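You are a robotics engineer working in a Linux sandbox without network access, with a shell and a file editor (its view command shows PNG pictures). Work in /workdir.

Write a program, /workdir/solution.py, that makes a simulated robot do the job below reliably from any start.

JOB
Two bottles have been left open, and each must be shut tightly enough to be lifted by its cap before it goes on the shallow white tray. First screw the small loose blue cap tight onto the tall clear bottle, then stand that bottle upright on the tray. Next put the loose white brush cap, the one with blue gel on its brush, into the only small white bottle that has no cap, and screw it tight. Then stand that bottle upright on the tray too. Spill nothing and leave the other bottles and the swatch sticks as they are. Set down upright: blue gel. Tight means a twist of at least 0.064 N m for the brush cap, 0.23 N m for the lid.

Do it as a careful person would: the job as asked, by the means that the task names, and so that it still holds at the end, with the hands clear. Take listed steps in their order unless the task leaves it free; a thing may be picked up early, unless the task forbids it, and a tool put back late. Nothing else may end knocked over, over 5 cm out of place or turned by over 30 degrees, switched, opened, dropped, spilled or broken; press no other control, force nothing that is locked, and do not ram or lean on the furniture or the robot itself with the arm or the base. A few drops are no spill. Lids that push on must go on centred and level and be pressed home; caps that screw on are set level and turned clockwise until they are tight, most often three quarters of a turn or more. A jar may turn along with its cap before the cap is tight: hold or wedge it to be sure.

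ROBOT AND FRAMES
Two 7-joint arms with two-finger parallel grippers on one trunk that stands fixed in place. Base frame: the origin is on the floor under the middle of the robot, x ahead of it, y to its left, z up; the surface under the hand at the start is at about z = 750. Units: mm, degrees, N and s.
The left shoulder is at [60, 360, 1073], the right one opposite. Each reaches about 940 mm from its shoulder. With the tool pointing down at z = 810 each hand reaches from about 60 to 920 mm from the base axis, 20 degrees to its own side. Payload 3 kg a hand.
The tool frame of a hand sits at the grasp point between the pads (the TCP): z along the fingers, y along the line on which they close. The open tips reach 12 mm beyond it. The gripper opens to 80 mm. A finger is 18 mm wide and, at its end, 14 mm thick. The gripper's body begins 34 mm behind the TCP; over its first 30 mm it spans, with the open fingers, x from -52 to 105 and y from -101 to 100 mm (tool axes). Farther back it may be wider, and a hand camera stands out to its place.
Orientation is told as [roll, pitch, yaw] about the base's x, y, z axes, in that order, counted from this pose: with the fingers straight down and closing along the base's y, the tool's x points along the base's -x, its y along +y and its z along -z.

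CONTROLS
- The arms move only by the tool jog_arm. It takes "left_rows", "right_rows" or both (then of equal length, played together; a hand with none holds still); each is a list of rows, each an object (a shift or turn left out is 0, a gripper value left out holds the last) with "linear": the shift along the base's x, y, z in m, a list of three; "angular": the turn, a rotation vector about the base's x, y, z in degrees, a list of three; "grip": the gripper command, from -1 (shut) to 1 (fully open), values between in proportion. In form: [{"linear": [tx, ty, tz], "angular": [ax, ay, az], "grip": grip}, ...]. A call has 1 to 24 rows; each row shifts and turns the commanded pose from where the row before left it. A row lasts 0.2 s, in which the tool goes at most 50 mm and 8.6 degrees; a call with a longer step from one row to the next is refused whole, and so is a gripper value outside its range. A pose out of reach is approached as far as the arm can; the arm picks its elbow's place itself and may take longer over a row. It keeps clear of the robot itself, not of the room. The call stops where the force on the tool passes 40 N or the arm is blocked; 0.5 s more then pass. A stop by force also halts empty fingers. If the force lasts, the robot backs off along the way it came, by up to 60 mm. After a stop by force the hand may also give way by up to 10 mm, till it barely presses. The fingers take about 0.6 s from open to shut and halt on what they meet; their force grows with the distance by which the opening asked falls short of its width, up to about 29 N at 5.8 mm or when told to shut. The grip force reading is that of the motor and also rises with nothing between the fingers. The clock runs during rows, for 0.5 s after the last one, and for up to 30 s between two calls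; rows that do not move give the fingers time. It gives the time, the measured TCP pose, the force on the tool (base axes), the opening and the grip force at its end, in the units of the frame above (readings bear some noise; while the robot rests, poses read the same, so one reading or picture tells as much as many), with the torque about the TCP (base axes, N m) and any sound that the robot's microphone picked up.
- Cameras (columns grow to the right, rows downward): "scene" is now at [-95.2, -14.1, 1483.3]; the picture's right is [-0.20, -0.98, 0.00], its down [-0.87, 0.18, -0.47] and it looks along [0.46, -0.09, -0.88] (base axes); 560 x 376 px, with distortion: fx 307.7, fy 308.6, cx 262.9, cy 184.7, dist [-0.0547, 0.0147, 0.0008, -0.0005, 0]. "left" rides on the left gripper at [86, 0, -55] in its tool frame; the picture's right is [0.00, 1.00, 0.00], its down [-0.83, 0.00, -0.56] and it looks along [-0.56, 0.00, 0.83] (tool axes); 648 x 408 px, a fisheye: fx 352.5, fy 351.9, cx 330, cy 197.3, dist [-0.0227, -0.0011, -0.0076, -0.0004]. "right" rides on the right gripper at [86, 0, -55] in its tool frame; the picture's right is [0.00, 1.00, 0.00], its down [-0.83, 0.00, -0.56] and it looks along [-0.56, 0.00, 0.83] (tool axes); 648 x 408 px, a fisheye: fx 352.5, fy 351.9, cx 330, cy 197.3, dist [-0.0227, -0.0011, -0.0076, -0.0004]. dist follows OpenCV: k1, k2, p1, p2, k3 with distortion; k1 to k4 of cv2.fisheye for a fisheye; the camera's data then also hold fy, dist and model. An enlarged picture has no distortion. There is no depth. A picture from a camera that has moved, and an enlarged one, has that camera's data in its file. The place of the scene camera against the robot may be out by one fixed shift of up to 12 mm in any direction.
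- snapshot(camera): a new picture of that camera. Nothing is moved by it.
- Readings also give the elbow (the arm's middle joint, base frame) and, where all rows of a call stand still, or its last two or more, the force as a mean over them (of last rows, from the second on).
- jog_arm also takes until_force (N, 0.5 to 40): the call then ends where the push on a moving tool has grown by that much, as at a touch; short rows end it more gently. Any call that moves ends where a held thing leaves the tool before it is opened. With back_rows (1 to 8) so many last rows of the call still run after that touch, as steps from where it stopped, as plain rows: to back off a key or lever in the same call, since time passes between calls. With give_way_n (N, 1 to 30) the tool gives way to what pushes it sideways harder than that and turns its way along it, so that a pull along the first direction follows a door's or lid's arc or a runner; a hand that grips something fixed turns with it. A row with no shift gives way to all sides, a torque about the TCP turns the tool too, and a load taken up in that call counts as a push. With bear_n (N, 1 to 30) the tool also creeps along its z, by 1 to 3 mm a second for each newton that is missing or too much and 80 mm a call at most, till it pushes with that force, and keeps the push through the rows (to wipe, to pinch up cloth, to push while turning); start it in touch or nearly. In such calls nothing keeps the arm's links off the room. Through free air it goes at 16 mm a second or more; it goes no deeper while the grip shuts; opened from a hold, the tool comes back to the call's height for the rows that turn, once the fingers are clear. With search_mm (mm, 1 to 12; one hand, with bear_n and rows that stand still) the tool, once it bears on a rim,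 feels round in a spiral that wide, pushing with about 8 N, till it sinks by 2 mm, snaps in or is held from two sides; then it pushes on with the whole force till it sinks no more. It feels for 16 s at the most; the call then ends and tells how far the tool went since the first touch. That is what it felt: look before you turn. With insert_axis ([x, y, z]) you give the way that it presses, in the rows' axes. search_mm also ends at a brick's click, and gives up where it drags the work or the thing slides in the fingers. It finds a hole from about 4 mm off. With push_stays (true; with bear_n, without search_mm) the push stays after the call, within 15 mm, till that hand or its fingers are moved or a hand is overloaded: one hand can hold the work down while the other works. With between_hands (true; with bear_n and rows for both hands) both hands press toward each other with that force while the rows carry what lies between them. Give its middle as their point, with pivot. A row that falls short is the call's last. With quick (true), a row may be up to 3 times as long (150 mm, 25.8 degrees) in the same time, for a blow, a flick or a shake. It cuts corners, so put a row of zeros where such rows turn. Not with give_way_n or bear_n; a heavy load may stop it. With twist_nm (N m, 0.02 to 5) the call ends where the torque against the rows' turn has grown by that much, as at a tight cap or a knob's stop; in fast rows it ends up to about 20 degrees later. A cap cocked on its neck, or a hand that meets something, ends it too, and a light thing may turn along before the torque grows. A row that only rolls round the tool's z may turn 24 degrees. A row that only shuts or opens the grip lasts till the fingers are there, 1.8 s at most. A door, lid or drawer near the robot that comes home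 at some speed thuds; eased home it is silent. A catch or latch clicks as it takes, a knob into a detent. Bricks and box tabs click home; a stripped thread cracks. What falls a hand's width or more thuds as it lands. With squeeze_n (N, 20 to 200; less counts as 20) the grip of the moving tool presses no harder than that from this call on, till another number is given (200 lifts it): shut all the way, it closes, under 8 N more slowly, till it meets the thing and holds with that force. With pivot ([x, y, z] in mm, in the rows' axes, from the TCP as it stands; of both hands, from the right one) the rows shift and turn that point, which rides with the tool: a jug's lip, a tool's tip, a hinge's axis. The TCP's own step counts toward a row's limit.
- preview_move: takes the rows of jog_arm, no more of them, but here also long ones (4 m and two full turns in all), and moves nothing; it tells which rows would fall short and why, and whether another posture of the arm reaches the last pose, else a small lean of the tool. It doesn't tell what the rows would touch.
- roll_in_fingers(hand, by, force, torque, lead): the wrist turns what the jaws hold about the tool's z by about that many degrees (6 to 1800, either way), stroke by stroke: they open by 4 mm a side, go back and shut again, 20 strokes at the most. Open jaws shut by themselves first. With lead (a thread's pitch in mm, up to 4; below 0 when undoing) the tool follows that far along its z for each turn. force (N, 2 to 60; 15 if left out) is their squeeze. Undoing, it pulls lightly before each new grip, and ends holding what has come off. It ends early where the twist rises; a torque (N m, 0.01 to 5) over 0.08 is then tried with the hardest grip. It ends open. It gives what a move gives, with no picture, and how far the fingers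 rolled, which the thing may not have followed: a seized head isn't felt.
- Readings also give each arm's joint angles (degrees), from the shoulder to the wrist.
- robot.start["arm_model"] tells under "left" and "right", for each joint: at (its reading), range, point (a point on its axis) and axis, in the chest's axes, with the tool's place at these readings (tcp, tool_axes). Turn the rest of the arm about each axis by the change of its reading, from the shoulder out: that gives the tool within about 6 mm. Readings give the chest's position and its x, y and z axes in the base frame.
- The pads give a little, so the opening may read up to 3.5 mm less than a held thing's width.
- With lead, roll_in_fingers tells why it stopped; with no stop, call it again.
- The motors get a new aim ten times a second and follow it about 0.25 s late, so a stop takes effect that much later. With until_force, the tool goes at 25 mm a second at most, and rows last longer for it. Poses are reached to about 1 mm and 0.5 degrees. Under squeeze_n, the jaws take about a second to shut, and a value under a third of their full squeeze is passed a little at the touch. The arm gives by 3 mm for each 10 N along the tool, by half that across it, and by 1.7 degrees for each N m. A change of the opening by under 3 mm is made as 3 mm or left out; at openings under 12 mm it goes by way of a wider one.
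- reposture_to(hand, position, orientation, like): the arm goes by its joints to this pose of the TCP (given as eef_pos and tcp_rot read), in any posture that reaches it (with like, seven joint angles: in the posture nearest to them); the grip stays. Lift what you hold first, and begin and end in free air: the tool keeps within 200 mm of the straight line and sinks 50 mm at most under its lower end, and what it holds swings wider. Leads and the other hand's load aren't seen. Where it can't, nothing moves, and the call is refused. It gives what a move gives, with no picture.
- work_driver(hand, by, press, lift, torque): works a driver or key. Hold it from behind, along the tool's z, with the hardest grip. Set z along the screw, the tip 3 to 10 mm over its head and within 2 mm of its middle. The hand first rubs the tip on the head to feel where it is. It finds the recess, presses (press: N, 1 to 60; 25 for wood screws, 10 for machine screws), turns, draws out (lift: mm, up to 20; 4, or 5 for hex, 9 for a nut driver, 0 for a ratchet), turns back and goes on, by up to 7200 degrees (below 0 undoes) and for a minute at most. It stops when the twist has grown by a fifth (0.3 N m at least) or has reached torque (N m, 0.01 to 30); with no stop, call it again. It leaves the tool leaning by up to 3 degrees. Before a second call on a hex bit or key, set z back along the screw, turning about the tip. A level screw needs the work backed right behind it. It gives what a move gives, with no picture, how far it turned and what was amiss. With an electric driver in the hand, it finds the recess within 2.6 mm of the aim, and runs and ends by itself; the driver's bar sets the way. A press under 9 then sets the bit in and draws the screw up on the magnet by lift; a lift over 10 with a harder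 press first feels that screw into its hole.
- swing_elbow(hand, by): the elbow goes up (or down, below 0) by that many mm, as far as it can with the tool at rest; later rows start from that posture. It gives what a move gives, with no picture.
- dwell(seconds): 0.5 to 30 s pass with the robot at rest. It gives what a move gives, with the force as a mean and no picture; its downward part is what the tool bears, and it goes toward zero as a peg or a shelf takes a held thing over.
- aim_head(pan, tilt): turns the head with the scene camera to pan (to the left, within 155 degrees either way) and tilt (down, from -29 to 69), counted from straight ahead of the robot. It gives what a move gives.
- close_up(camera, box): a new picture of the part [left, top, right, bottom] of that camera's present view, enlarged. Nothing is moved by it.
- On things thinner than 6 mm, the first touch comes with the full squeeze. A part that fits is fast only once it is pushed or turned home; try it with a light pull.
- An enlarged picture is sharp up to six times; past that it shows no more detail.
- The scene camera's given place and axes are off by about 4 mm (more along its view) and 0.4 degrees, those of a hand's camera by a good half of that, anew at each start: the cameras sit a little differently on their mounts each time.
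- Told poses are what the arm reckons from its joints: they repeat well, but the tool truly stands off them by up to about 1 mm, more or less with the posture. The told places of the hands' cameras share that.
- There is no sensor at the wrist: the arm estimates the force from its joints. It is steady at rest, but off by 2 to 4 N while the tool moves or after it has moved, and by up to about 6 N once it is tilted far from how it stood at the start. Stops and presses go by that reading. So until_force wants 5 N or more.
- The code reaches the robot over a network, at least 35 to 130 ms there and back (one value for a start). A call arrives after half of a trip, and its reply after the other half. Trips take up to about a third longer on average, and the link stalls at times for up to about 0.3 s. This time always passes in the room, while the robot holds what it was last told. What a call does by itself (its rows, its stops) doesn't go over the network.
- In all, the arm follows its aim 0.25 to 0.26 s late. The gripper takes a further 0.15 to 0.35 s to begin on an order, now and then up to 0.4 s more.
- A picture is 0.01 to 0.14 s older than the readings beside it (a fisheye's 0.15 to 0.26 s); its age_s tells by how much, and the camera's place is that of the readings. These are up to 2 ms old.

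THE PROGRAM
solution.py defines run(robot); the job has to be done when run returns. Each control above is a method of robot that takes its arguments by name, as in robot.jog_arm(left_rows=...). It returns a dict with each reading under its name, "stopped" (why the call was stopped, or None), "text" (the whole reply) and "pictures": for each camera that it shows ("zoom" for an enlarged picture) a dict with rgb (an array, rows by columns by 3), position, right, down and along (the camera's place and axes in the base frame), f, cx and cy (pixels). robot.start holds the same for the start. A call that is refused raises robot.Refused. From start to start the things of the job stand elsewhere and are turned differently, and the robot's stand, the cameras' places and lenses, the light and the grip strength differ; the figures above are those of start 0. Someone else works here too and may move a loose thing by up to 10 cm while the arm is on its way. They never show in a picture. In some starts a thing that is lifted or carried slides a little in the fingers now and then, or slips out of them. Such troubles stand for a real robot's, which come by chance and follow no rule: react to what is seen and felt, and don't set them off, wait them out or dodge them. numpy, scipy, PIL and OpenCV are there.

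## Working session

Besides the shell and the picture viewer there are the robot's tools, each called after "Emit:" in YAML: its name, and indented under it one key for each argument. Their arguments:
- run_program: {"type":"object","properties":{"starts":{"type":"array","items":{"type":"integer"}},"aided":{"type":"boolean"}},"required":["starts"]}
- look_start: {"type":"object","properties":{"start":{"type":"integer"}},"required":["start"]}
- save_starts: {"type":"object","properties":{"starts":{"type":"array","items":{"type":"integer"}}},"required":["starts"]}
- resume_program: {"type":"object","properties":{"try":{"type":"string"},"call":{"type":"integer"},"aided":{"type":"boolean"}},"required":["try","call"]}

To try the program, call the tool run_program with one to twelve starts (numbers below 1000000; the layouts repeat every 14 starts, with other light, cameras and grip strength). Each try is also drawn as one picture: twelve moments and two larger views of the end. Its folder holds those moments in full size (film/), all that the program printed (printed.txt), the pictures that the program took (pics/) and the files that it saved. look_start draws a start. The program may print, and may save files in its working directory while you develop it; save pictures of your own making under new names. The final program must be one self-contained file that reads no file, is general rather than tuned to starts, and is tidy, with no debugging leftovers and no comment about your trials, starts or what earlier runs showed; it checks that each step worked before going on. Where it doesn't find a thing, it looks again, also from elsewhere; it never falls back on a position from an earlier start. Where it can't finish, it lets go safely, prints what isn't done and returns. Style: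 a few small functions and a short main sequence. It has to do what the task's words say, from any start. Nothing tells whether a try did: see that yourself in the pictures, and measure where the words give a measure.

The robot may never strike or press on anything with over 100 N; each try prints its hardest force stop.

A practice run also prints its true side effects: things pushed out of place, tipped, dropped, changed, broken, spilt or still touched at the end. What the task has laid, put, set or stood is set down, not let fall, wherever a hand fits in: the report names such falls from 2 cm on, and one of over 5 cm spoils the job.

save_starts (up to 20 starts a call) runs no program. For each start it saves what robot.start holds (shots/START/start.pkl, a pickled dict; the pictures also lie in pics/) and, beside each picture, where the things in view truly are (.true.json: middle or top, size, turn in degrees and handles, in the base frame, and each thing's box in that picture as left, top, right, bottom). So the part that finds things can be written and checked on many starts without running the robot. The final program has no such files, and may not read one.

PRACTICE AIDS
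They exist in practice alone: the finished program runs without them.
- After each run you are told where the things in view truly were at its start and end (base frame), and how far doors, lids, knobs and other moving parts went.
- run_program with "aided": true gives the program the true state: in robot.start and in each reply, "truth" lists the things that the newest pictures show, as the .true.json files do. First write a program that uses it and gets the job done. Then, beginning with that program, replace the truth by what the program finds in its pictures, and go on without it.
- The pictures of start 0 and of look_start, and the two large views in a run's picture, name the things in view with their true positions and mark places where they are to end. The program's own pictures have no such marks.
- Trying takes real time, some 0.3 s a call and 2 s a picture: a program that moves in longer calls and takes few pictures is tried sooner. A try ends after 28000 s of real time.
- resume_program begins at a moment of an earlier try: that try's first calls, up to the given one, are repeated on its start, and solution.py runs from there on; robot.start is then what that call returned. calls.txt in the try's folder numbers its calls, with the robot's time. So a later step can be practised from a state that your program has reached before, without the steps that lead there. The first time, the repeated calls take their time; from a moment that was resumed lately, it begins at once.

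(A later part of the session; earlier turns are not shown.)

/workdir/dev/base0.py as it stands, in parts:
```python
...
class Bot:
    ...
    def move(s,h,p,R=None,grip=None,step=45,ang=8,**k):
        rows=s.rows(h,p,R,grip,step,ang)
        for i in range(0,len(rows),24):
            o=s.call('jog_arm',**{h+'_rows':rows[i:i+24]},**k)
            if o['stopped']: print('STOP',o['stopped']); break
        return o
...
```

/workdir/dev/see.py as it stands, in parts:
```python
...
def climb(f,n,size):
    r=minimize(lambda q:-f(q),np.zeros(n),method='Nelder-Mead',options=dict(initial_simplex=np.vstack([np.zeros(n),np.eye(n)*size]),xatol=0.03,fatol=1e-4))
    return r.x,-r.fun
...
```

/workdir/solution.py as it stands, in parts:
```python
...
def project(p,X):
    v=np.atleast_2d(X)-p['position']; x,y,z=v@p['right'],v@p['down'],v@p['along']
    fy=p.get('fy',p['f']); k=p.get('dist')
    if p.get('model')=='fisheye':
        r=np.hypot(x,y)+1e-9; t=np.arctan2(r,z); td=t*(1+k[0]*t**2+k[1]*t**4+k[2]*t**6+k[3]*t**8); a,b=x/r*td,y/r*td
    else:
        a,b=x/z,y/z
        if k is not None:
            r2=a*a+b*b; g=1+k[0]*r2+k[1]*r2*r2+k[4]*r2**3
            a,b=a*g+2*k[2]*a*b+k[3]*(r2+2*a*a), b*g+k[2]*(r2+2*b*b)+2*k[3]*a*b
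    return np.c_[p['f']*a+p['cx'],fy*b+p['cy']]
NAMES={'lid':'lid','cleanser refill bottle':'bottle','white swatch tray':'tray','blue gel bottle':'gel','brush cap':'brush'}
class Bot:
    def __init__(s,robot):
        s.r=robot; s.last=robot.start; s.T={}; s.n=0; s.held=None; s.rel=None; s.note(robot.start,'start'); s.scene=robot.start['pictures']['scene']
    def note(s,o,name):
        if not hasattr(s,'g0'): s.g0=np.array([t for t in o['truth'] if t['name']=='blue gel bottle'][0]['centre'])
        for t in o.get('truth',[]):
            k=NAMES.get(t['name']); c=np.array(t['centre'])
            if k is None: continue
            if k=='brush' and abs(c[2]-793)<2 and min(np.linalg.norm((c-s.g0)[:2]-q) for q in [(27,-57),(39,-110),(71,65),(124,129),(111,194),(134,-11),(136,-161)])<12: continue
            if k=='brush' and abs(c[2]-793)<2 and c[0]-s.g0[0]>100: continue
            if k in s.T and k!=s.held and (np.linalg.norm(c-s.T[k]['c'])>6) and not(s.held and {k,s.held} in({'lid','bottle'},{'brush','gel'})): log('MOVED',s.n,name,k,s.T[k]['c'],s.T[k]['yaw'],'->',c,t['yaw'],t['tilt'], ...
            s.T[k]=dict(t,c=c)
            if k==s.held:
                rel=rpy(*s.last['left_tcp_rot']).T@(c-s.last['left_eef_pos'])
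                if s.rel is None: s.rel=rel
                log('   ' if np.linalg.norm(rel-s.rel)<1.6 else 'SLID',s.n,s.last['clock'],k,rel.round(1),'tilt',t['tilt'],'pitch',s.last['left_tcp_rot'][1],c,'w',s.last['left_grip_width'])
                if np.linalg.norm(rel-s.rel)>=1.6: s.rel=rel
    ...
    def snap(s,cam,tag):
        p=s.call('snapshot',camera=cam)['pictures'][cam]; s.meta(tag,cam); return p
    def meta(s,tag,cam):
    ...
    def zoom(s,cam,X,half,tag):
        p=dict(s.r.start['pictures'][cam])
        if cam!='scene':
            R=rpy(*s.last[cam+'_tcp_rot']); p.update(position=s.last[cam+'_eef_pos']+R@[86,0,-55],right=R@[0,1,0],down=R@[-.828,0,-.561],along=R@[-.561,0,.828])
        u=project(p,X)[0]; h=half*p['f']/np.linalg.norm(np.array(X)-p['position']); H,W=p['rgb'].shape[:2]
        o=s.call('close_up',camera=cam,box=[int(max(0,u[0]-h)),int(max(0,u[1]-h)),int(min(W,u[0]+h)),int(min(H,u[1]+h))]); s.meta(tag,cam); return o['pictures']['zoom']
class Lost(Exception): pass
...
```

```bash
cd /workdir; cat > dev/sol.py <<'E'
"""Screw the caps onto the clear bottle and the gel bottle and stand both on the tray.

Things are found by matching their outlines in the pictures. The left hand does
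the work; the right one holds the clear bottle and lends its camera.
Lengths are in mm, angles in degrees; a pose is [x, y, z, yaw] in the base frame.
"""
from collections import namedtuple

import cv2
import numpy as np
from numpy.linalg import norm
from scipy.optimize import minimize
from scipy.spatial.transform import Rotation

TABLE = 750
LID_Z = TABLE + 8           # middle of the loose lid
RING_Z = TABLE + 131        # blue ring on the clear bottle's neck
SHUT_Z = TABLE + 144        # middle of the lid once it is screwed on
BRUSH_Z = TABLE + 10.5      # axis of the lying brush cap
NECK_Z = TABLE + 47.5       # middle of the gel bottle's black neck
DISC_Z = TABLE + 78         # top of the brush cap once it is screwed on
RIM_Z = TABLE + 12          # rim of the tray
CLEAR_Z = TABLE + 230       # a hand at this height passes over everything
HOME = {"left": (430, 500, 1080), "right": (450, -560, 1080)}
AREAS = [(400, 150), (650, 200), (400, -200), (650, -100)]
UP = np.array([0.0, 0.0, 1.0])
TOOL_DOWN = np.diag([-1.0, 1.0, -1.0])


class Trouble(Exception):
    """A step did not work."""


# ---------------------------------------------------------------- geometry

def unit(angle):
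    return np.array([np.cos(np.radians(angle)), np.sin(np.radians(angle)), 0.0])


def turn(angle):
    """Matrix that turns row vectors about the vertical."""
    return np.array([unit(angle), unit(angle + 90), UP])


def at(point, z):
    return np.array([point[0], point[1], z], float)


def apart(a, b):
    return np.hypot(a[0] - b[0], a[1] - b[1])


def heading(a, b):
    return np.degrees(np.arctan2(b[1] - a[1], b[0] - a[0]))


def wrist(yaw):
    """The same yaw within the left wrist's range."""
    return (yaw + 255) % 360 - 255


def inside(tray, point):
    """How far a point lies inside the tray's rim."""
    return min((95, 75) - abs(turn(tray[3]) @ (point[:3] - tray[:3]))[:2])


def lathe(*circles):
    """Points of an upright round body, given as (radius, height) pairs."""
    return np.array([r * unit(a) + z * UP for r, z in circles for a in range(0, 360, 10)])


def lying(*circles):
    return lathe(*circles)[:, [2, 0, 1]]


# A part is (cue, sign, points): a convex body that shows more (+1) or less (-1) of
# the cue than what is around it. grain is the size of the search grid's cells.
Shape = namedtuple("Shape", "name parts least grain yaws", defaults=(1, (0,)))
LID = Shape("blue lid", [("blue", 1, lathe((13.9, -8), (13.9, 7), (12.9, 8)))], 0.42, 1.5)
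SHUT = Shape("shut clear bottle", [("blue", 1, lathe((13.6, -13.8), (13.9, 7), (12.9, 8)))], 0.42, 1.5)
RING = Shape("open clear bottle", [("blue", 1, lathe((13.6, -0.8), (13.6, 0.8))),
                                   ("blue", -1, lathe((9.6, 0)))], 0.26)
NECK = Shape("open gel bottle", [("dark", 1, lathe((6.7, -6), (6.7, 2.5), (6.1, 5.5)))], 0.45)
DISC = Shape("shut gel bottle", [("blue", 1, lathe((6.3, 0)))], 0.45)
BRUSH = Shape("brush cap", [("light", 1, lying((8.1, -35), (9.1, -34), (9.1, 0))),
                            ("blue", 1, lying((2, 1), (2, 27.3))),
                            ("dark", 1, lying((2.4, 27.4), (2.4, 34.3)))], 0.22, 1, range(0, 360, 8))
TIP = Shape("brush tip", [("blue", 1, lathe((2.1, 7), (2.1, 22))),
                          ("dark", 1, lathe((2, 0), (2, 7)))], 0.22, 0.6)
TRAY = Shape("tray", [("pale", 1, np.vstack([lathe((12, 0)) + (x, y, 0) for x in (-83.5, 83.5)
                                             for y in (-63.5, 63.5)]))], 0.52, 3, range(0, 180, 3))


# ---------------------------------------------------------------- seeing

def project(camera, points):
    """Pixels at which a camera sees points."""
    axes = np.array([camera["right"], camera["down"], camera["along"]])
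    x, y, z = np.moveaxis((points - np.asarray(camera["position"])) @ axes.T, -1, 0)
    r, k = np.hypot(x, y) + 1e-9, camera.get("dist", ())
    t, k = (np.arctan2(r, z), k) if camera.get("model") == "fisheye" else (r / np.maximum(z, 1), k[:2])
    t = t * (1 + sum(c * t ** (2 * i + 2) for i, c in enumerate(k))) / r
    return np.float32(np.stack([camera["f"] * t * x + camera["cx"],
                                camera.get("fy", camera["f"]) * t * y + camera["cy"]], -1))


class View:
    """A picture, split into cues that depend little on brightness and colour cast."""

    def __init__(self, picture, shift):
        self.eye = np.asarray(picture["position"]) + shift
        self.camera = dict(picture, position=self.eye)
        log = np.log(cv2.GaussianBlur(np.float32(picture["rgb"]), (0, 0), 0.7) + 10)
        tint = log - log.mean(2, keepdims=True)
        r, g, b = np.moveaxis(tint - np.median(tint, axis=(0, 1)), -1, 0)
        low, high = log.min(2), log.max(2)
        patch = cv2.getStructuringElement(cv2.MORPH_ELLIPSE, (21, 21))
        self.cues = {"blue": np.clip(np.minimum(b - r, 4 * np.minimum(g - r, b - g)) / 0.35 - 0.3, 0, 1),
                     "dark": np.clip((np.median(high) - high) / 0.7 - 0.4, 0, 1),
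                     "light": 2 * low,
                     "pale": cv2.morphologyEx(3 * low, cv2.MORPH_CLOSE, patch)}

    def sample(self, cue, pixels):
        return cv2.remap(self.cues[cue], np.float32(pixels), None, cv2.INTER_LINEAR, borderValue=np.nan)

    def contrasts(self, shape, pose, band):
        """For each part, how much its cue drops across its outline within a band."""
        reach = max(band * shape.grain * self.camera["f"] / norm(pose[:3] - self.eye), 2.5)
        steps = np.linspace(-1, 1, 16)
        weights = -np.sin(3 * steps) / 5
        result = []
        for cue, sign, points in shape.parts:
            hull = cv2.convexHull(project(self.camera, points @ turn(pose[3]) + pose[:3]))[:, 0]
            hull = np.vstack([hull, hull[:1]])
            way = np.r_[0, np.cumsum(norm(np.diff(hull, axis=0), axis=1))]
            marks = np.linspace(0, way[-1], 120, endpoint=False)
            line = np.stack([np.interp(marks, way, h) for h in hull.T], -1)
            out = (np.roll(line, -1, 0) - np.roll(line, 1, 0))[:, ::-1] * (1, -1)
            out *= reach / (norm(out, axis=1, keepdims=True) + 1e-9)
            across = self.sample(cue, line[:, None] + steps[:, None] * out[:, None])
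            result.append(np.nan_to_num(np.tanh(sign * across @ weights)).mean())
        return result

    def guesses(self, shape, near, radius, plane):
        """The few poses on a grid in a plane at which the shape's edges match best."""
        size = int(max(norm(p @ plane.T, axis=1).max() for _, _, p in shape.parts) / shape.grain) + 4
        half = radius + size * shape.grain
        cells = np.dstack(np.meshgrid(*[np.arange(-half, half, shape.grain)] * 2))
        grid = cells @ plane + near[:3]
        pixels = project(self.camera, grid)
        match = np.zeros((len(shape.yaws), *cells.shape[:2]), np.float32)
        for cue, sign, points in shape.parts:
            edges = np.nan_to_num(np.gradient(cv2.GaussianBlur(self.sample(cue, pixels), (0, 0), 1.2)))
            edges *= sign / (np.hypot(*edges) + 0.1)
            for i, yaw in enumerate(shape.yaws):
                corners = np.int32(np.round(points @ turn(yaw) @ plane.T / shape.grain + size))
                mask = np.zeros((2 * size + 1, 2 * size + 1), np.float32)
                slopes = np.array(np.gradient(cv2.fillConvexPoly(mask, cv2.convexHull(corners), 1)))
                match[i] += sum(cv2.filter2D(e, -1, s) for e, s in zip(edges, slopes)) / np.hypot(*slopes).sum()
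        best = match.max(0) * (norm(cells, axis=2) <= radius)
        peaks = zip(*np.nonzero((best == cv2.dilate(best, np.ones((size, size)))) & (best > 0.05)))
        return [np.r_[grid[v, u], shape.yaws[match[:, v, u].argmax()]]
                for v, u in sorted(peaks, key=lambda peak: -best[peak])[:6]]

    def refine(self, shape, pose, plane):
        """Shift and turn a guess till its outline fits; gives (score, pose)."""
        free = np.c_[plane, (0, 0)]
        if len(shape.yaws) > 1:
            free = np.vstack([free, (0, 0, 0, 1)])
        for band in (4, 1.3):
            simplex = np.eye(len(free) + 1, len(free), -1) * band * shape.grain / 2
            pose = pose + minimize(lambda q: -np.mean(self.contrasts(shape, pose + q @ free, band)), simplex[0],
                                   method="Nelder-Mead", options={"initial_simplex": simplex, "xatol": 0.03}).x @ free
        return min(self.contrasts(shape, pose, 4) + self.contrasts(shape, pose, 1.3)), pose

    def find(self, shape, near, radius, facing=False):
        """(score, pose) of the best match, level with `near` or in the plane that faces the camera."""
        plane = np.eye(3)[:2]
        if facing:
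            ray, across = near[:3] - self.eye, unit(heading(self.eye, near) + 90)
            plane = np.array([across, np.cross(ray / norm(ray), across)])
        fits = [self.refine(shape, guess, plane) for guess in self.guesses(shape, near, radius, plane)]
        return max((fit for fit in fits if fit[0] >= shape.least), key=lambda fit: fit[0], default=(0, None))


# ---------------------------------------------------------------- the robot

class Arm:
    """One arm; it keeps count of the pose that it has been told to take."""

    def __init__(self, cell, side):
        self.cell, self.side, self.holding = cell, side, False
        self.aim, self.aim_turn, self.angles = self.position, self.rotation, self.read("tcp_rot")[1:]

    def read(self, name):
        return np.array(self.cell.readings[f"{self.side}_{name}"], float)

    @property
    def position(self):
        return self.read("eef_pos")

    @property
    def rotation(self):
        return Rotation.from_euler("xyz", self.read("tcp_rot"), degrees=True)

    @property
    def axes(self):
        return self.rotation.as_matrix() @ TOOL_DOWN

    def jog(self, rows, **options):
        return self.cell.call("jog_arm", **{f"{self.side}_rows": rows}, **options)["stopped"]

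    def go(self, to=None, pitch=None, yaw=None, step=45, swing=8, **options):
        """Move in a straight line; tells whether the touch asked for ended the move."""
        to = self.aim if to is None else np.array(to[:3], float)
        goal = [old if new is None else new for old, new in zip(self.angles, (pitch, yaw))]
        count = int(max(norm(to - self.aim) / step, norm(goal - self.angles) / swing)) + 1
        angles = np.linspace(self.angles, goal, count + 1)
        turns = [self.aim_turn, *Rotation.from_euler("yz", angles[1:], degrees=True)]
        rows = [{"linear": list((to - self.aim) / count / 1000), "angular": list((b * a.inv()).as_rotvec(degrees=True))}
                for a, b in zip(turns, turns[1:])]
        stopped = None
        while rows and not stopped:
            stopped, rows = self.jog(rows[:24], **options), rows[24:]
        misses = [np.degrees((t * self.rotation.inv()).magnitude()) for t in turns]
        self.aim = self.position if stopped or norm(self.position - to) > 2 else to
        self.angles = angles[np.argmin(misses) if misses[-1] > 4 else -1]
        self.aim_turn = self.rotation if misses[-1] > (4 if self.holding else 1) else turns[-1]
        if self.holding and self.read("grip_width") < 10:
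            self.holding = False
            raise Trouble("a thing slipped out of the fingers")
        if stopped and "as much as was asked" not in stopped:
            raise Trouble(f"the {self.side} arm was stopped: {stopped}")
        if not stopped and (norm(self.position - to) > 25 or misses[-1] > 10):
            raise Trouble(f"the {self.side} arm does not reach {to.round()}")
        return bool(stopped)

    def rise(self, by, **options):
        return self.go(self.aim + by * UP, **options)

    def travel(self, to, pitch=0, yaw=0):
        """Go up, over and down to a pose."""
        self.go(at(self.aim, max(self.aim[2], CLEAR_Z)))
        self.go(at(to, max(to[2], CLEAR_Z)), pitch, yaw)
        self.go(to)

    def settle(self, to, step=15):
        """Go to a point and nudge away what the joints' friction leaves."""
        self.go(to, step=step)
        for _ in range(6):
            if norm(to - self.position) < 0.55:
                break
            self.go(self.aim + 0.7 * (to - self.position))

    def open(self, width):
        self.holding = False
        self.jog([{"grip": width / 40 - 1}])

    def grasp(self, to, width):
        """Shut the fingers at a point on a thing of a known width."""
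        self.settle(to, step=10)
        self.jog([{"grip": -1}])
        if not width - 4.5 < self.read("grip_width") < width + 2:
            raise Trouble(f"the {self.side} hand missed its grip")
        self.holding = True

    def put_down(self):
        """Lower what is held till it rests, and let go of it."""
        if self.holding and self.angles[0] < 60:
            self.go(at(self.aim, TABLE + 14), step=5, until_force=6)
        self.open(min(self.read("grip_width") + 24, 80))

    def park(self):
        """Draw back from the work and go out of the scene camera's way."""
        if self.aim[2] < CLEAR_Z:
            self.go(self.aim - self.axes[:, 2] * (110 if self.angles[0] > 60 else 40), step=20)
        self.travel(HOME[self.side])


class Cell:
    """The robot, its cameras, and where the things were last seen."""

    def __init__(self, robot):
        self.robot, self.readings, self.places = robot, robot.start, {}
        self.left, self.right = Arm(self, "left"), Arm(self, "right")
        self.shifts = {name: np.zeros(3) for name in ("left", "right", "scene")}
        self.mounts = {name: (robot.start["pictures"][name], *self.frame(name)) for name in ("left", "right")}
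        self.call("aim_head", pan=0, tilt=55)
        self.mounts["scene"] = (self.call("snapshot", camera="scene")["pictures"]["scene"], *self.frame("scene"))

    def call(self, control, **arguments):
        reply = getattr(self.robot, control)(**arguments)
        if "left_eef_pos" in reply:
            self.readings = reply
        return reply

    def frame(self, name):
        """Origin and axes of what a camera is mounted on."""
        arm = getattr(self, name, None)
        return (arm.position, arm.axes) if arm else (np.zeros(3), np.eye(3))

    def view(self, name, point, half):
        """A picture of the surroundings of a point, enlarged where they are small."""
        (origin, axes), (first, first_origin, first_axes) = self.frame(name), self.mounts[name]
        moved = axes @ first_axes.T
        camera = dict(first, position=origin + moved @ (first["position"] - first_origin),
                      **{axis: moved @ first[axis] for axis in ("right", "down", "along")})
        size = np.array(first["rgb"].shape[1::-1])
        reach = max(half * camera["f"] / norm(point[:3] - camera["position"]), 32)
        if reach > 0.4 * size[1]:
            picture = self.call("snapshot", camera=name)["pictures"][name]
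        else:
            middle = np.clip(project(camera, point[:3]), reach, size - reach)
            box = [int(edge) for edge in (*(middle - reach), *(middle + reach))]
            picture = self.call("close_up", camera=name, box=box)["pictures"]["zoom"]
        return View(picture, axes @ self.shifts[name])

    def find(self, name, shape, near, radius=15, facing=False):
        """A thing's pose as a camera sees it now, or None."""
        size = max(norm(points, axis=1).max() for _, _, points in shape.parts)
        return self.view(name, near, radius + size + 8).find(shape, near, radius, facing)[1]


# ---------------------------------------------------------------- finding things

def survey(cell, shape, z):
    """The scene camera's best match on the whole table, or None."""
    fits = [cell.view("scene", at(area, z), 210).find(shape, at(area, z), 300) for area in AREAS]
    return max(fits, key=lambda fit: fit[0])[1]


def likely_spots(cell, shape, z):
    if shape.name in cell.places:
        yield cell.places[shape.name]
    seen = None if shape is BRUSH else survey(cell, shape, z)
    if seen is not None:
        yield seen
    yield from AREAS


def locate(cell, shape, z):
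    """Search from high up with the left hand's camera, spot by spot."""
    for spot in likely_spots(cell, shape, z):
        cell.left.travel(at(spot, max(CLEAR_Z, z + 140)), 20, 0)
        pose = cell.find("left", shape, at(spot, z), 200)
        pose = pose if pose is None else cell.find("left", shape, pose)
        if pose is not None:
            cell.places[shape.name] = pose
            return pose
    raise Trouble(f"the {shape.name} is nowhere to be seen")


def hover(cell, shape, z, stance):
    """Bring the left hand to stance(pose) and give the thing's pose as seen from there."""
    pose = cell.places.get(shape.name)
    for _ in range(4):
        pose = locate(cell, shape, z) if pose is None else pose
        cell.left.travel(*stance(pose))
        seen = cell.find("left", shape, pose)
        if seen is not None and apart(seen, pose) < 8 and unit(seen[3]) @ unit(pose[3]) > 0.99:
            cell.places[shape.name] = seen
            return seen
        pose = seen
    raise Trouble(f"the {shape.name} is not where it seemed to be")


def sight(cell, shape, pose, stations):
    """Look at a thing from (yaw, height, setback) stations; gives (point, ray, tool axes) for each."""
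    sights = []
    for yaw, height, setback in stations:
        cell.left.go(pose[:3] + height * UP + setback * unit(yaw), yaw=yaw, swing=20 if not setback else 8)
        view = cell.view("left", pose, 35)
        seen = view.find(shape, pose, 15)[1]
        if seen is None:
            raise Trouble(f"the {shape.name} went out of sight")
        sights.append((seen[:3], seen[:3] - view.eye, cell.left.axes))
    return sights


def pinpoint(cell, shape, z):
    """Hover over a cap and measure its place and height from two opposite sides."""
    pose = hover(cell, shape, z, lambda p: (p[:3] + 50 * UP, 0, -120))
    (a, ray_a, _), (b, ray_b, _) = sight(cell, shape, pose, [(-120, 50, 0), (60, 50, 0)])
    s, t = np.linalg.lstsq(np.c_[ray_a, -ray_b], b - a, rcond=None)[0]
    cell.places[shape.name] = np.r_[(a + s * ray_a + b + t * ray_b) / 2, 0]
    return cell.places[shape.name]


def calibrate(cell):
    """Measure on the clear bottle's ring how far the left and the scene camera are off."""
    ring = hover(cell, RING, RING_Z, lambda p: (p[:3] + 50 * UP + 60 * unit(20), 0, 20))
    sights = sight(cell, RING, ring, [(20, 50, 60), (20, 50, 0), (-160, 50, 0), (-160, 50, 60)])
    rows = np.vstack([np.c_[np.eye(2), np.c_[-np.eye(2), ray[:2] / ray[2]] @ axes] for _, ray, axes in sights])
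    fit, misfit = np.linalg.lstsq(rows, np.concatenate([point[:2] for point, _, _ in sights]), rcond=None)[:2]
    cell.left.park()
    ring = np.r_[fit[:2], RING_Z, 0]
    seen = cell.find("scene", RING, ring, 30)
    if misfit[0] > 2 or norm(fit[2:]) > 10 or seen is None:
        raise Trouble("the views of the clear bottle disagree")
    cell.shifts["left"] += fit[2:]
    cell.shifts["scene"] += (ring - seen)[:3]
    cell.places[RING.name] = ring


def find_tray(cell):
    """The tray's pose; the arms are parked for this."""
    tray = survey(cell, TRAY, RIM_Z)
    return locate(cell, TRAY, RIM_Z) if tray is None else tray


# ---------------------------------------------------------------- the clear bottle

def hold_bottle(cell):
    """Take the clear bottle from the side with the right hand, watching that it stays put."""
    for _ in range(3):
        ring = cell.places[RING.name]
        way = heading((330, -400), ring)
        for back, z in ((130, CLEAR_Z), (130, TABLE + 100), (90, TABLE + 72), (50, TABLE + 71)):
            cell.right.go(at(ring, z) - back * unit(way), 90, way - 180)
            seen = cell.find("scene", RING, ring, 30)
            if seen is None or apart(seen, ring) > 5:
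                break
        else:
            return cell.right.grasp(at(ring, z), 56)
        cell.right.park()
        locate(cell, RING, RING_Z)
        cell.left.park()
    raise Trouble("the clear bottle does not stay put")


def make_room(cell, lid, tray):
    """Ease the held bottle away from the lid where the left hand would not fit between them."""
    ring, right = cell.places[RING.name], cell.right
    if apart(ring, lid) > 100:
        return
    for spot in (ring[:3] + far * unit(angle) for far in range(10, 130, 10) for angle in range(0, 360, 20)):
        away = (spot - ring[:3]) @ unit(heading(lid, ring)) >= 0
        if away and apart(spot, lid) > 105 and inside(tray, spot) < -38 and spot[0] >= min(ring[0], lid[0], tray[0]):
            right.rise(3)
            right.go(right.aim + spot - ring[:3], step=8)
            right.rise(-3)
            cell.places[RING.name] = np.r_[spot, 0]
            return
    raise Trouble("there is no room to take the lid")


def pick_lid(cell):
    """Take the lid from above; gives its middle in the tool's frame."""
    left, ring = cell.left, cell.places[RING.name]
    left.open(48)
    lid = hover(cell, LID, LID_Z, lambda p: (p[:3] + 42 * UP, 0, wrist(heading(p, ring))))
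    left.grasp(lid[:3] + 6.5 * UP, 28)
    held = left.axes.T @ (lid[:3] - left.position) * (1, 0, 1)
    left.go(at(left.aim, RING_Z + 65), step=20)
    return held


def seat_lid(cell, held):
    """Lower the lid over the neck till it rests on the thread."""
    left, ring = cell.left, cell.places[RING.name]
    left.go(at(ring, left.aim[2]), step=25)
    left.go(yaw=50, swing=20)
    for miss in [0 * UP] + [1.2 * unit(angle) for angle in range(50, 410, 60)]:
        left.settle(at(ring, RING_Z + 62))
        ring = cell.find("left", RING, ring)
        if ring is None:
            raise Trouble("the clear bottle's neck is not under the lid")
        left.settle(at(ring, SHUT_Z + 23) + miss - left.axes @ held)
        left.rise(-26, step=3, until_force=6)
        lid = cell.find("left", LID._replace(least=0.2), left.position + left.axes @ held, 10, facing=True)
        if lid is not None and height_on_axis(cell, lid, ring) < SHUT_Z + 7:
            return
    raise Trouble("the lid does not go over the neck")


def height_on_axis(cell, seen, axis):
    """Height at which the left camera's ray to a point passes an upright axis."""
    first, origin, axes = cell.mounts["left"]
    eye = cell.left.position + cell.left.axes @ (axes.T @ (first["position"] - origin) + cell.shifts["left"])
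    return eye[2] + (seen[2] - eye[2]) * apart(eye, axis) / apart(eye, seen)


def tighten_lid(cell):
    """Turn the lid, at last in small steps, till both hands feel the twist of a tight lid."""
    left, right, twists = cell.left, cell.right, []

    def nudge(by):
        left.go(yaw=left.angles[1] - by, swing=6, bear_n=5)
        twists.append((left.read("moment")[2] - right.read("moment")[2]) / 2)

    for _ in range(14):
        nudge(14)
    for _ in range(3):
        left.open(45)
        left.go(left.position + 35 * UP)
        left.go(yaw=20, swing=20)
        lid = cell.find("left", SHUT, at(left.position, SHUT_Z + 0.5))
        if lid is None:
            raise Trouble("the lid is not on the neck")
        cell.places[SHUT.name] = lid
        left.grasp(at(lid, SHUT_Z + 7), 28)
        while left.angles[1] > -160:
            nudge(3)
            if np.mean(twists[-4:]) - np.median(twists[:-4]) > 0.27:
                nudge(3)
                nudge(3)
                if np.mean(twists[-3:]) - np.median(twists[:-6]) > 0.27:
                    return
    raise Trouble("the lid does not get tight")


def shut_clear_bottle(cell):
    calibrate(cell)
    tray, lid = find_tray(cell), locate(cell, LID, LID_Z)
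    cell.left.park()
    hold_bottle(cell)
    make_room(cell, lid, tray)
    seat_lid(cell, pick_lid(cell))
    tighten_lid(cell)
    cell.left.open(45)
    cell.left.park()
    cell.right.open(80)
    cell.right.park()


# ---------------------------------------------------------------- the gel bottle

def pick_brush(cell):
    """Take the lying cap aslant and swing it upright; gives its tip in the tool's frame."""
    left = cell.left

    def grip_point(pose):
        return pose[:3] - 18 * unit(pose[3]) + 8 * UP

    left.open(32)
    brush = hover(cell, BRUSH, BRUSH_Z, lambda p: (grip_point(p) + 30 * UP, 40, wrist(p[3] - 180)))
    left.go(grip_point(brush) + 25 * UP, yaw=wrist(brush[3] - 180))
    left.grasp(grip_point(brush), 18.5)
    held = left.axes.T @ (brush[:3] + 34.3 * unit(brush[3]) - left.position) * (1, 0, 1)
    left.go(at(left.aim, TABLE + 150), step=20)
    left.go(pitch=-50)
    return held


def tip_offset(cell, neck, held):
    """From the neck to the brush's tip, by the two hands' cameras, which look at right angles."""
    offset = np.zeros(3)
    for name in ("right", "left"):
        view = cell.view(name, neck[:3] + 20 * UP, 40)
        seen = view.find(NECK._replace(least=0.3), neck, 10, facing=True)[1]
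        tip = view.find(TIP, cell.left.position + cell.left.axes @ held, 14, facing=True)[1]
        if seen is None or tip is None:
            raise Trouble("the brush is not over the gel bottle's neck")
        across = unit(heading(view.eye, neck) + 90)
        offset += across * (across @ (tip - seen)[:3])
        offset[2] = tip[2] - seen[2]
    return offset


def insert_brush(cell, neck, held, yaw=-48):
    """Thread the brush into the neck and leave the cap resting on it."""
    left, right = cell.left, cell.right
    left.go(yaw=yaw)
    right.travel(at(neck, TABLE + 250) - 200 * unit(yaw + 90), 84, yaw - 90)
    right.go(at(neck, TABLE + 155) - 175 * unit(yaw + 90))
    left.go(at(neck[:3] - left.axes @ held, left.aim[2]), step=25)
    over = at(neck, NECK_Z + 20) - left.axes @ held
    for miss in [0 * UP] + [1.2 * unit(angle) for angle in range(0, 360, 60)]:
        left.settle(over)
        for _ in range(4):
            error = tip_offset(cell, neck, held) - miss - 15 * UP
            if norm(error[:2]) < 0.6 and abs(error[2]) < 2:
                break
            left.settle(left.position - error)
        over = left.position - error
        if not left.rise(-22, step=3, until_force=6):
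            break
    else:
        raise Trouble("the brush does not go into the neck")
    left.rise(-36, step=3, until_force=6)
    if over[2] - left.position[2] < 40:
        raise Trouble("the brush sticks in the neck")
    right.park()
    left.open(34)
    left.go(left.aim - 40 * left.axes[:, 2], step=15)
    cell.places[DISC.name] = np.r_[at(neck, DISC_Z + 4), 0]


def put_brush_in(cell):
    neck = hover(cell, NECK, NECK_Z, lambda p: (p[:3] + 55 * UP, 0, -150))
    cell.places.setdefault(BRUSH.name, neck)
    locate(cell, BRUSH, BRUSH_Z)
    insert_brush(cell, neck, pick_brush(cell))


def tighten_brush(cell):
    """Screw the cap down, pressing ever harder so that the mat holds the bottle against the twist."""
    left = cell.left
    top = pinpoint(cell, DISC, DISC_Z)
    for press, by in ((8, 270), (8, 270), (8, 120), (15, 90), (28, 90)):
        left.grasp(at(top, DISC_Z - 8), 18.5)
        left.go(yaw=60 - by, swing=6, bear_n=press)
        left.open(36)
        left.go(at(left.position, DISC_Z + 50))
        left.go(yaw=60, swing=20)
        top = cell.find("left", DISC, at(top, max(top[2] - by / 135, DISC_Z)))
        if top is None:
            raise Trouble("the brush cap is not where it was let go")
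    if abs(pinpoint(cell, DISC, DISC_Z)[2] - DISC_Z) > 2:
        raise Trouble("the brush cap has not gone down its thread")


# ---------------------------------------------------------------- the tray

def stand_on_tray(cell, shape, z, grip, width, along, radius):
    """Carry a shut bottle by its cap to its end of the tray, and see that it stands there."""
    left = cell.left
    left.park()
    tray = find_tray(cell)
    way = unit(tray[3]) * np.sign(unit(tray[3]) @ (-0.5, -1, 0))
    spot = tray[:3] + along * way
    left.open(width + 20)
    cap = pinpoint(cell, shape, z)
    left.go(yaw=wrist(heading((0, 0), way)) if shape is DISC else -60, swing=20)
    left.grasp(cap[:3] + grip * UP, width)
    left.go(at(left.aim, z + grip + 21), step=8)
    if shape is DISC and inside(tray, cap) < -100:
        left.go(left.aim - (100, 0, 0), step=15)
        lead = 150 * unit(heading(spot, left.aim))
        left.go(at(spot + lead - way * max(lead @ way + 10, 0), left.aim[2]), step=15)
    left.go(at(spot, left.aim[2]), step=10)
    if not left.rise(-28, step=3, until_force=6):
        raise Trouble(f"the {shape.name} did not come along with its cap")
    left.open(width + 24)
    cell.places[shape.name] = np.r_[at(spot, z + 4), 0]
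    cap = pinpoint(cell, shape, z + 4)
    left.park()
    if abs(cap[2] - z - 3.5) > 3 or inside(find_tray(cell), cap) < radius:
        raise Trouble(f"the {shape.name} does not stand on the tray")


def place_clear_bottle(cell):
    stand_on_tray(cell, SHUT, SHUT_Z, grip=3, width=28, along=45, radius=28)


def place_gel_bottle(cell):
    stand_on_tray(cell, DISC, DISC_Z, grip=-8, width=18.5, along=-54, radius=17)


# ---------------------------------------------------------------- the job

def clear_hands(cell):
    for arm in (cell.left, cell.right):
        arm.put_down()
        arm.park()


def run(robot):
    cell = Cell(robot)
    steps = [("screw the lid onto the clear bottle", shut_clear_bottle),
             ("stand the clear bottle on the tray", place_clear_bottle),
             ("put the brush cap into the gel bottle", put_brush_in),
             ("screw the brush cap tight", tighten_brush),
             ("stand the gel bottle on the tray", place_gel_bottle)]
    clear_hands(cell)
    failures = 0
    while steps and failures < 3:
        try:
            steps[0][1](cell)
            steps, failures = steps[1:], 0
        except (Trouble, robot.Refused) as trouble:
            print(f"Could not {steps[0][0]}: {trouble}.")
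            failures += 1
            clear_hands(cell)
    print("Not done: " + "; ".join(name for name, _ in steps) + "." if steps else "Both bottles are shut and on the tray.")
E
cat > dev/hooks.py <<'E'


# ======== practice add-on ========
import json as _json, sys as _sys, traceback as _tb
np.set_printoptions(precision=1, suppress=True, linewidth=200)
_LOG = open('log.txt', 'w'); _S = dict(n=0, T={}, cell=None, meta=[])
_NAMES = {'lid': 'lid', 'cleanser refill bottle': 'bottle', 'white swatch tray': 'tray', 'blue gel bottle': 'gel', 'brush cap': 'brush'}
_OF = {'blue lid': 'lid', 'shut clear bottle': 'lid', 'open clear bottle': 'bottle', 'open gel bottle': 'gel', 'shut gel bottle': 'brush', 'brush cap': 'brush', 'brush tip': 'brush', 'tray': 'tray'}
def _log(*a): print(_S['n'], _S['cell'].readings['clock'], *a, file=_LOG, flush=True)
def _where():
    return '/'.join(f.name for f in _tb.extract_stack() if f.filename == _where.__code__.co_filename and not f.name.startswith(('_', '<')) and f.name not in ('run', 'find', 'view', 'call'))
def _true(k):
    t = _S['T'].get(k)
    return '' if t is None else '| %s %s y%d t%d' % (k, t['centre'], t['yaw'], t['tilt'])
def _note(o):
    T = _S['T']
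    for t in o.get('truth', []):
        if t['name'] == 'blue gel bottle': _S.setdefault('g0', np.array(t['centre']))
    for t in o.get('truth', []):
        k = _NAMES.get(t['name']); c = np.array(t['centre'])
        if k is None: continue
        if k == 'brush' and 'g0' in _S and abs(c[2] - 793) < 2 and min(norm((c - _S['g0'])[:2] - q) for q in [(27,-57),(39,-110),(71,65),(124,129),(111,194),(134,-11),(136,-161)]) < 15: continue
        T[k] = t
_call = Cell.call
def _c(self, control, **k):
    if _S['cell'] is None: _S['cell'] = self; _note(self.robot.start)
    o = _call(self, control, **k); _S['n'] += 1; _note(o)
    x = [l for l in o['text'].split('\n') if not l.startswith(('left', 'right', 'chest', 'head', 'clock', 'taken', 'stops so far')) and 'times;' not in l and 'changed by as much' not in l]
    if x: _log('TEXT', control, _where(), str(x)[:260])
    if o.get('pictures'):
        _S['meta'].append(dict(n=_S['n'], tag=_where(), cam=k.get('camera'), T=dict(_S['T']))); _json.dump(_S['meta'], open('meta.json', 'w'))
    if 'until_force' in k: _log('TOUCH', _where(), bool(o['stopped']), o['left_eef_pos'], o['left_ft_force'], _true('lid' if 'clear' in _where() else 'brush'))
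    if k.get('bear_n', 0) > 5: _log('BEAR', k['bear_n'], o['left_eef_pos'], o['left_ft_force'], _true('brush'), _true('gel'))
    if k.get('bear_n', 0) == 5: _log('TWIST', o['left_tcp_rot'][2], o['left_eef_pos'][2], o['left_moment'][2], o['right_moment'][2], _true('lid'), _true('bottle'))
    return o
Cell.call = _c
_find = View.find
def _f(self, shape, near, radius, facing=False):
    s, p = _find(self, shape._replace(least=0), near, radius, facing)
    ok = s >= shape.least
    if ok or 'survey' not in _where(): _log('SEE ' if ok else 'MISS', _where(), shape.name, '%.2f' % s, p, _true(_OF.get(shape.name)))
    return (s, p) if ok else (0, None)
View.find = _f
def _wrap(name, extra=lambda cell: ''):
    f = globals().get(name)
    if f is None: return
    def _w(cell, *a, **k):
        r = f(cell, *a, **k); _log('RET ', name, r, extra(cell)); return r
    globals()[name] = _w
for _n in ('pinpoint', 'pick_lid', 'pick_brush', 'tip_offset', 'height_on_axis'): _wrap(_n)
_wrap('calibrate', lambda c: (c.shifts['left'], c.shifts['scene'], c.places[RING.name], _true('bottle')))
_grasp = Arm.grasp
def _g(self, *a, **k):
    try: return _grasp(self, *a, **k)
    finally: _log('GRIP', _where(), self.position, self.read('grip_width'), self.read('grasp_force'))
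Arm.grasp = _g
def _ti(self, *a): Exception.__init__(self, *a); _log('TROUBLE', _where(), *a)
Trouble.__init__ = _ti
E
cat dev/sol.py dev/hooks.py > solution.py; python3 -c "
import ast;ast.parse(open('solution.py').read())"; wc -l dev/sol.py
```

```text
675 dev/sol.py
```

Emit:
run_program:
  starts: [0,11]
  aided: true

```text
start 0: the program ran to its end; ended at 237 s after 223 calls; force stops 0; side effects: none; picture: runs/013_start0/film.png
truly, at the start (base frame, mm): cleanser refill bottle middle [369.0, 104.0, 824.0], turned 104.0 degrees; white swatch tray middle [385.0, -39.0, 756.0], turned 3.0 degrees; blue gel bottle middle [704.0, 261.0, 777.0], turned -4.0 degrees; lid middle [400.0, 180.0, 758.0], turned -90.0 degrees; brush cap middle [628.0, 276.0, 760.0], turned -47.0 degrees; remover dispenser lid middle [742.0, -125.0, 850.0], turned to 0.0 degrees (shut 0.0, open 125.0); green swatch stick middle [631.0, 237.0, 753.0], turned -177.0 degrees; cleanser dispenser lid middle [732.0, -25.0, 850.0], turned to 0.0 degrees (shut 0.0, open 125.0); drill switch middle [585.0, -209.0, 773.0], slid to 0.0 (shut 0.0, open 7.0); lint-free wipe middle [589.0, -91.0, 750.0], its own corners [[561.0, -56.0, 750.0], [555.0, -118.0, 751.0], [617.0, -126.0, 750.0], [623.0, -64.0, 751.0]], 100% lying open; brush cap middle [731.0, 204.0, 793.0], turned -117.0 degrees; blue swatch stick middle [686.0, 342.0, 753.0], turned -119.0 degrees; nail drill middle [585.0, -220.0, 760.0], turned -90.0 degrees; glass brush dish middle [655.0, -165.0, 768.0], turned -90.0 degrees; yellow swatch stick middle [645.0, 476.0, 753.0], turned 179.0 degrees; pink swatch stick middle [628.0, 128.0, 753.0], turned -179.0 degrees
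truly, at the end (base frame, mm): cleanser refill bottle middle [373.0, 74.0, 824.0], turned 103.0 degrees; white swatch tray middle [385.0, -39.0, 756.0], turned 3.0 degrees; blue gel bottle middle [704.0, 261.0, 777.0], turned -4.0 degrees; dusting brush middle [630.0, -400.0, 787.0], turned -90.0 degrees; emery board middle [565.0, -405.0, 752.0], turned -89.0 degrees; yellow swatch stick middle [645.0, 476.0, 753.0], turned 179.0 degrees; drill bit middle [585.0, -305.0, 760.0], turned to -0.0 degrees (shut 0.0, open 360.0); brush pot middle [715.0, -375.0, 793.0], turned -90.0 degrees; brush cap middle [628.0, 276.0, 760.0], turned -47.0 degrees; blue swatch stick middle [686.0, 342.0, 753.0], turned -119.0 degrees
truly, parts that move: remover dispenser lid turns from 0 (shut) to 125 (open) degrees: 0 at the start, 0 to 0 on the way, 0 at the end; cleanser dispenser lid turns from 0 (shut) to 125 (open) degrees: 0 at the start, 0 to 0 on the way, 0 at the end; drill switch slides from 0 (shut) to 7 (open) mm: 0 at the start, 0 to 0 on the way, 0 at the end; ninety-nine second button slides from 0 (shut) to 2 (open) mm: -0 at the start, -0 to -0 on the way, -0 at the end; sixty second button slides from 0 (shut) to 2 (open) mm: -0 at the start, -0 to -0 on the way, -0 at the end; thirty second button slides from 0 (shut) to 2 (open) mm: -0 at the start, -0 to -0 on the way, -0 at the end; drill bit turns from 0 (shut) to 360 (open) degrees: -0 at the start, -0 to -0 on the way, -0 at the end
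Could not screw the lid onto the clear bottle: the lid does not go over the neck.
Could not screw the lid onto the clear bottle: the left arm does not reach [ 650. -100. 1021.].
Could not screw the lid onto the clear bottle: the left arm does not reach [ 650. -100. 1021.].
Not done: screw the lid onto the clear bottle; stand the clear bottle on the tray; put the brush cap into the gel bottle; screw the brush cap tight; stand the gel bottle on the tray.

start 11: the program ran to its end; ended at 110 s after 113 calls; force stops 0; side effects: none; picture: runs/013_start11/film.png
truly, at the start (base frame, mm): cleanser refill bottle middle [445.0, 41.0, 824.0], turned -162.0 degrees; white swatch tray middle [364.0, -247.0, 756.0], turned 159.0 degrees; blue gel bottle middle [654.0, 261.0, 777.0], turned -4.0 degrees; remover dispenser lid middle [692.0, -125.0, 850.0], turned to 0.0 degrees (shut 0.0, open 125.0); cleanser dispenser lid middle [682.0, -25.0, 850.0], turned to 0.0 degrees (shut 0.0, open 125.0); brush cap middle [681.0, 204.0, 793.0], turned -117.0 degrees; brush cap middle [578.0, 276.0, 760.0], turned -47.0 degrees; drill switch middle [535.0, -209.0, 773.0], slid to 0.0 (shut 0.0, open 7.0); green swatch stick middle [581.0, 237.0, 753.0], turned -177.0 degrees; remover dispenser middle [695.0, -125.0, 800.0], turned -90.0 degrees; glass brush dish middle [605.0, -165.0, 768.0], turned -90.0 degrees; brush cap middle [694.0, 151.0, 793.0], turned -50.0 degrees; buffing block middle [595.0, -260.0, 762.0], turned -86.0 degrees; nail drill middle [535.0, -220.0, 760.0], turned -90.0 degrees; brush cap middle [725.0, 326.0, 793.0], turned -102.0 degrees; blue swatch stick middle [636.0, 342.0, 753.0], turned -119.0 degrees
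truly, at the end (base frame, mm): cleanser refill bottle middle [445.0, 41.0, 824.0], turned -162.0 degrees; white swatch tray middle [364.0, -247.0, 756.0], turned 159.0 degrees; blue gel bottle middle [654.0, 261.0, 777.0], turned -4.0 degrees; dusting brush middle [580.0, -400.0, 787.0], turned -90.0 degrees; ninety-nine second button middle [675.0, 609.0, 843.0], slid to -0.0 (shut 0.0, open 2.0); yellow swatch stick middle [595.0, 476.0, 753.0], turned 179.0 degrees; emery board middle [515.0, -405.0, 752.0], turned -89.0 degrees; sixty second button middle [675.0, 645.0, 843.0], slid to -0.0 (shut 0.0, open 2.0); thirty second button middle [675.0, 681.0, 843.0], slid to -0.0 (shut 0.0, open 2.0); brush pot middle [665.0, -375.0, 793.0], turned -90.0 degrees; drill bit middle [535.0, -305.0, 760.0], turned to -0.0 degrees (shut 0.0, open 360.0); blue swatch stick middle [636.0, 342.0, 753.0], turned -119.0 degrees; brush cap middle [578.0, 276.0, 760.0], turned -47.0 degrees; brush cap middle [765.0, 455.0, 793.0], turned -102.0 degrees; brush cap middle [725.0, 326.0, 793.0], turned -102.0 degrees; gel curing lamp middle [730.0, 645.0, 796.0], turned -90.0 degrees
truly, parts that move: remover dispenser lid turns from 0 (shut) to 125 (open) degrees: 0 at the start, 0 to 0 on the way, 0 at the end; cleanser dispenser lid turns from 0 (shut) to 125 (open) degrees: 0 at the start, 0 to 0 on the way, 0 at the end; drill switch slides from 0 (shut) to 7 (open) mm: 0 at the start, 0 to 0 on the way, 0 at the end; drill bit turns from 0 (shut) to 360 (open) degrees: -0 at the start, -0 to -0 on the way, -0 at the end; ninety-nine second button slides from 0 (shut) to 2 (open) mm: -0 at the start, -0 to -0 on the way, -0 at the end; sixty second button slides from 0 (shut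) to 2 (open) mm: -0 at the start, -0 to -0 on the way, -0 at the end; thirty second button slides from 0 (shut) to 2 (open) mm: -0 at the start, -0 to -0 on the way, -0 at the end
Could not screw the lid onto the clear bottle: the open clear bottle went out of sight.
Could not screw the lid onto the clear bottle: the open clear bottle is not where it seemed to be.
Could not screw the lid onto the clear bottle: the open clear bottle went out of sight.
Not done: screw the lid onto the clear bottle; stand the clear bottle on the tray; put the brush cap into the gel bottle; screw the brush cap tight; stand the gel bottle on the tray.
```

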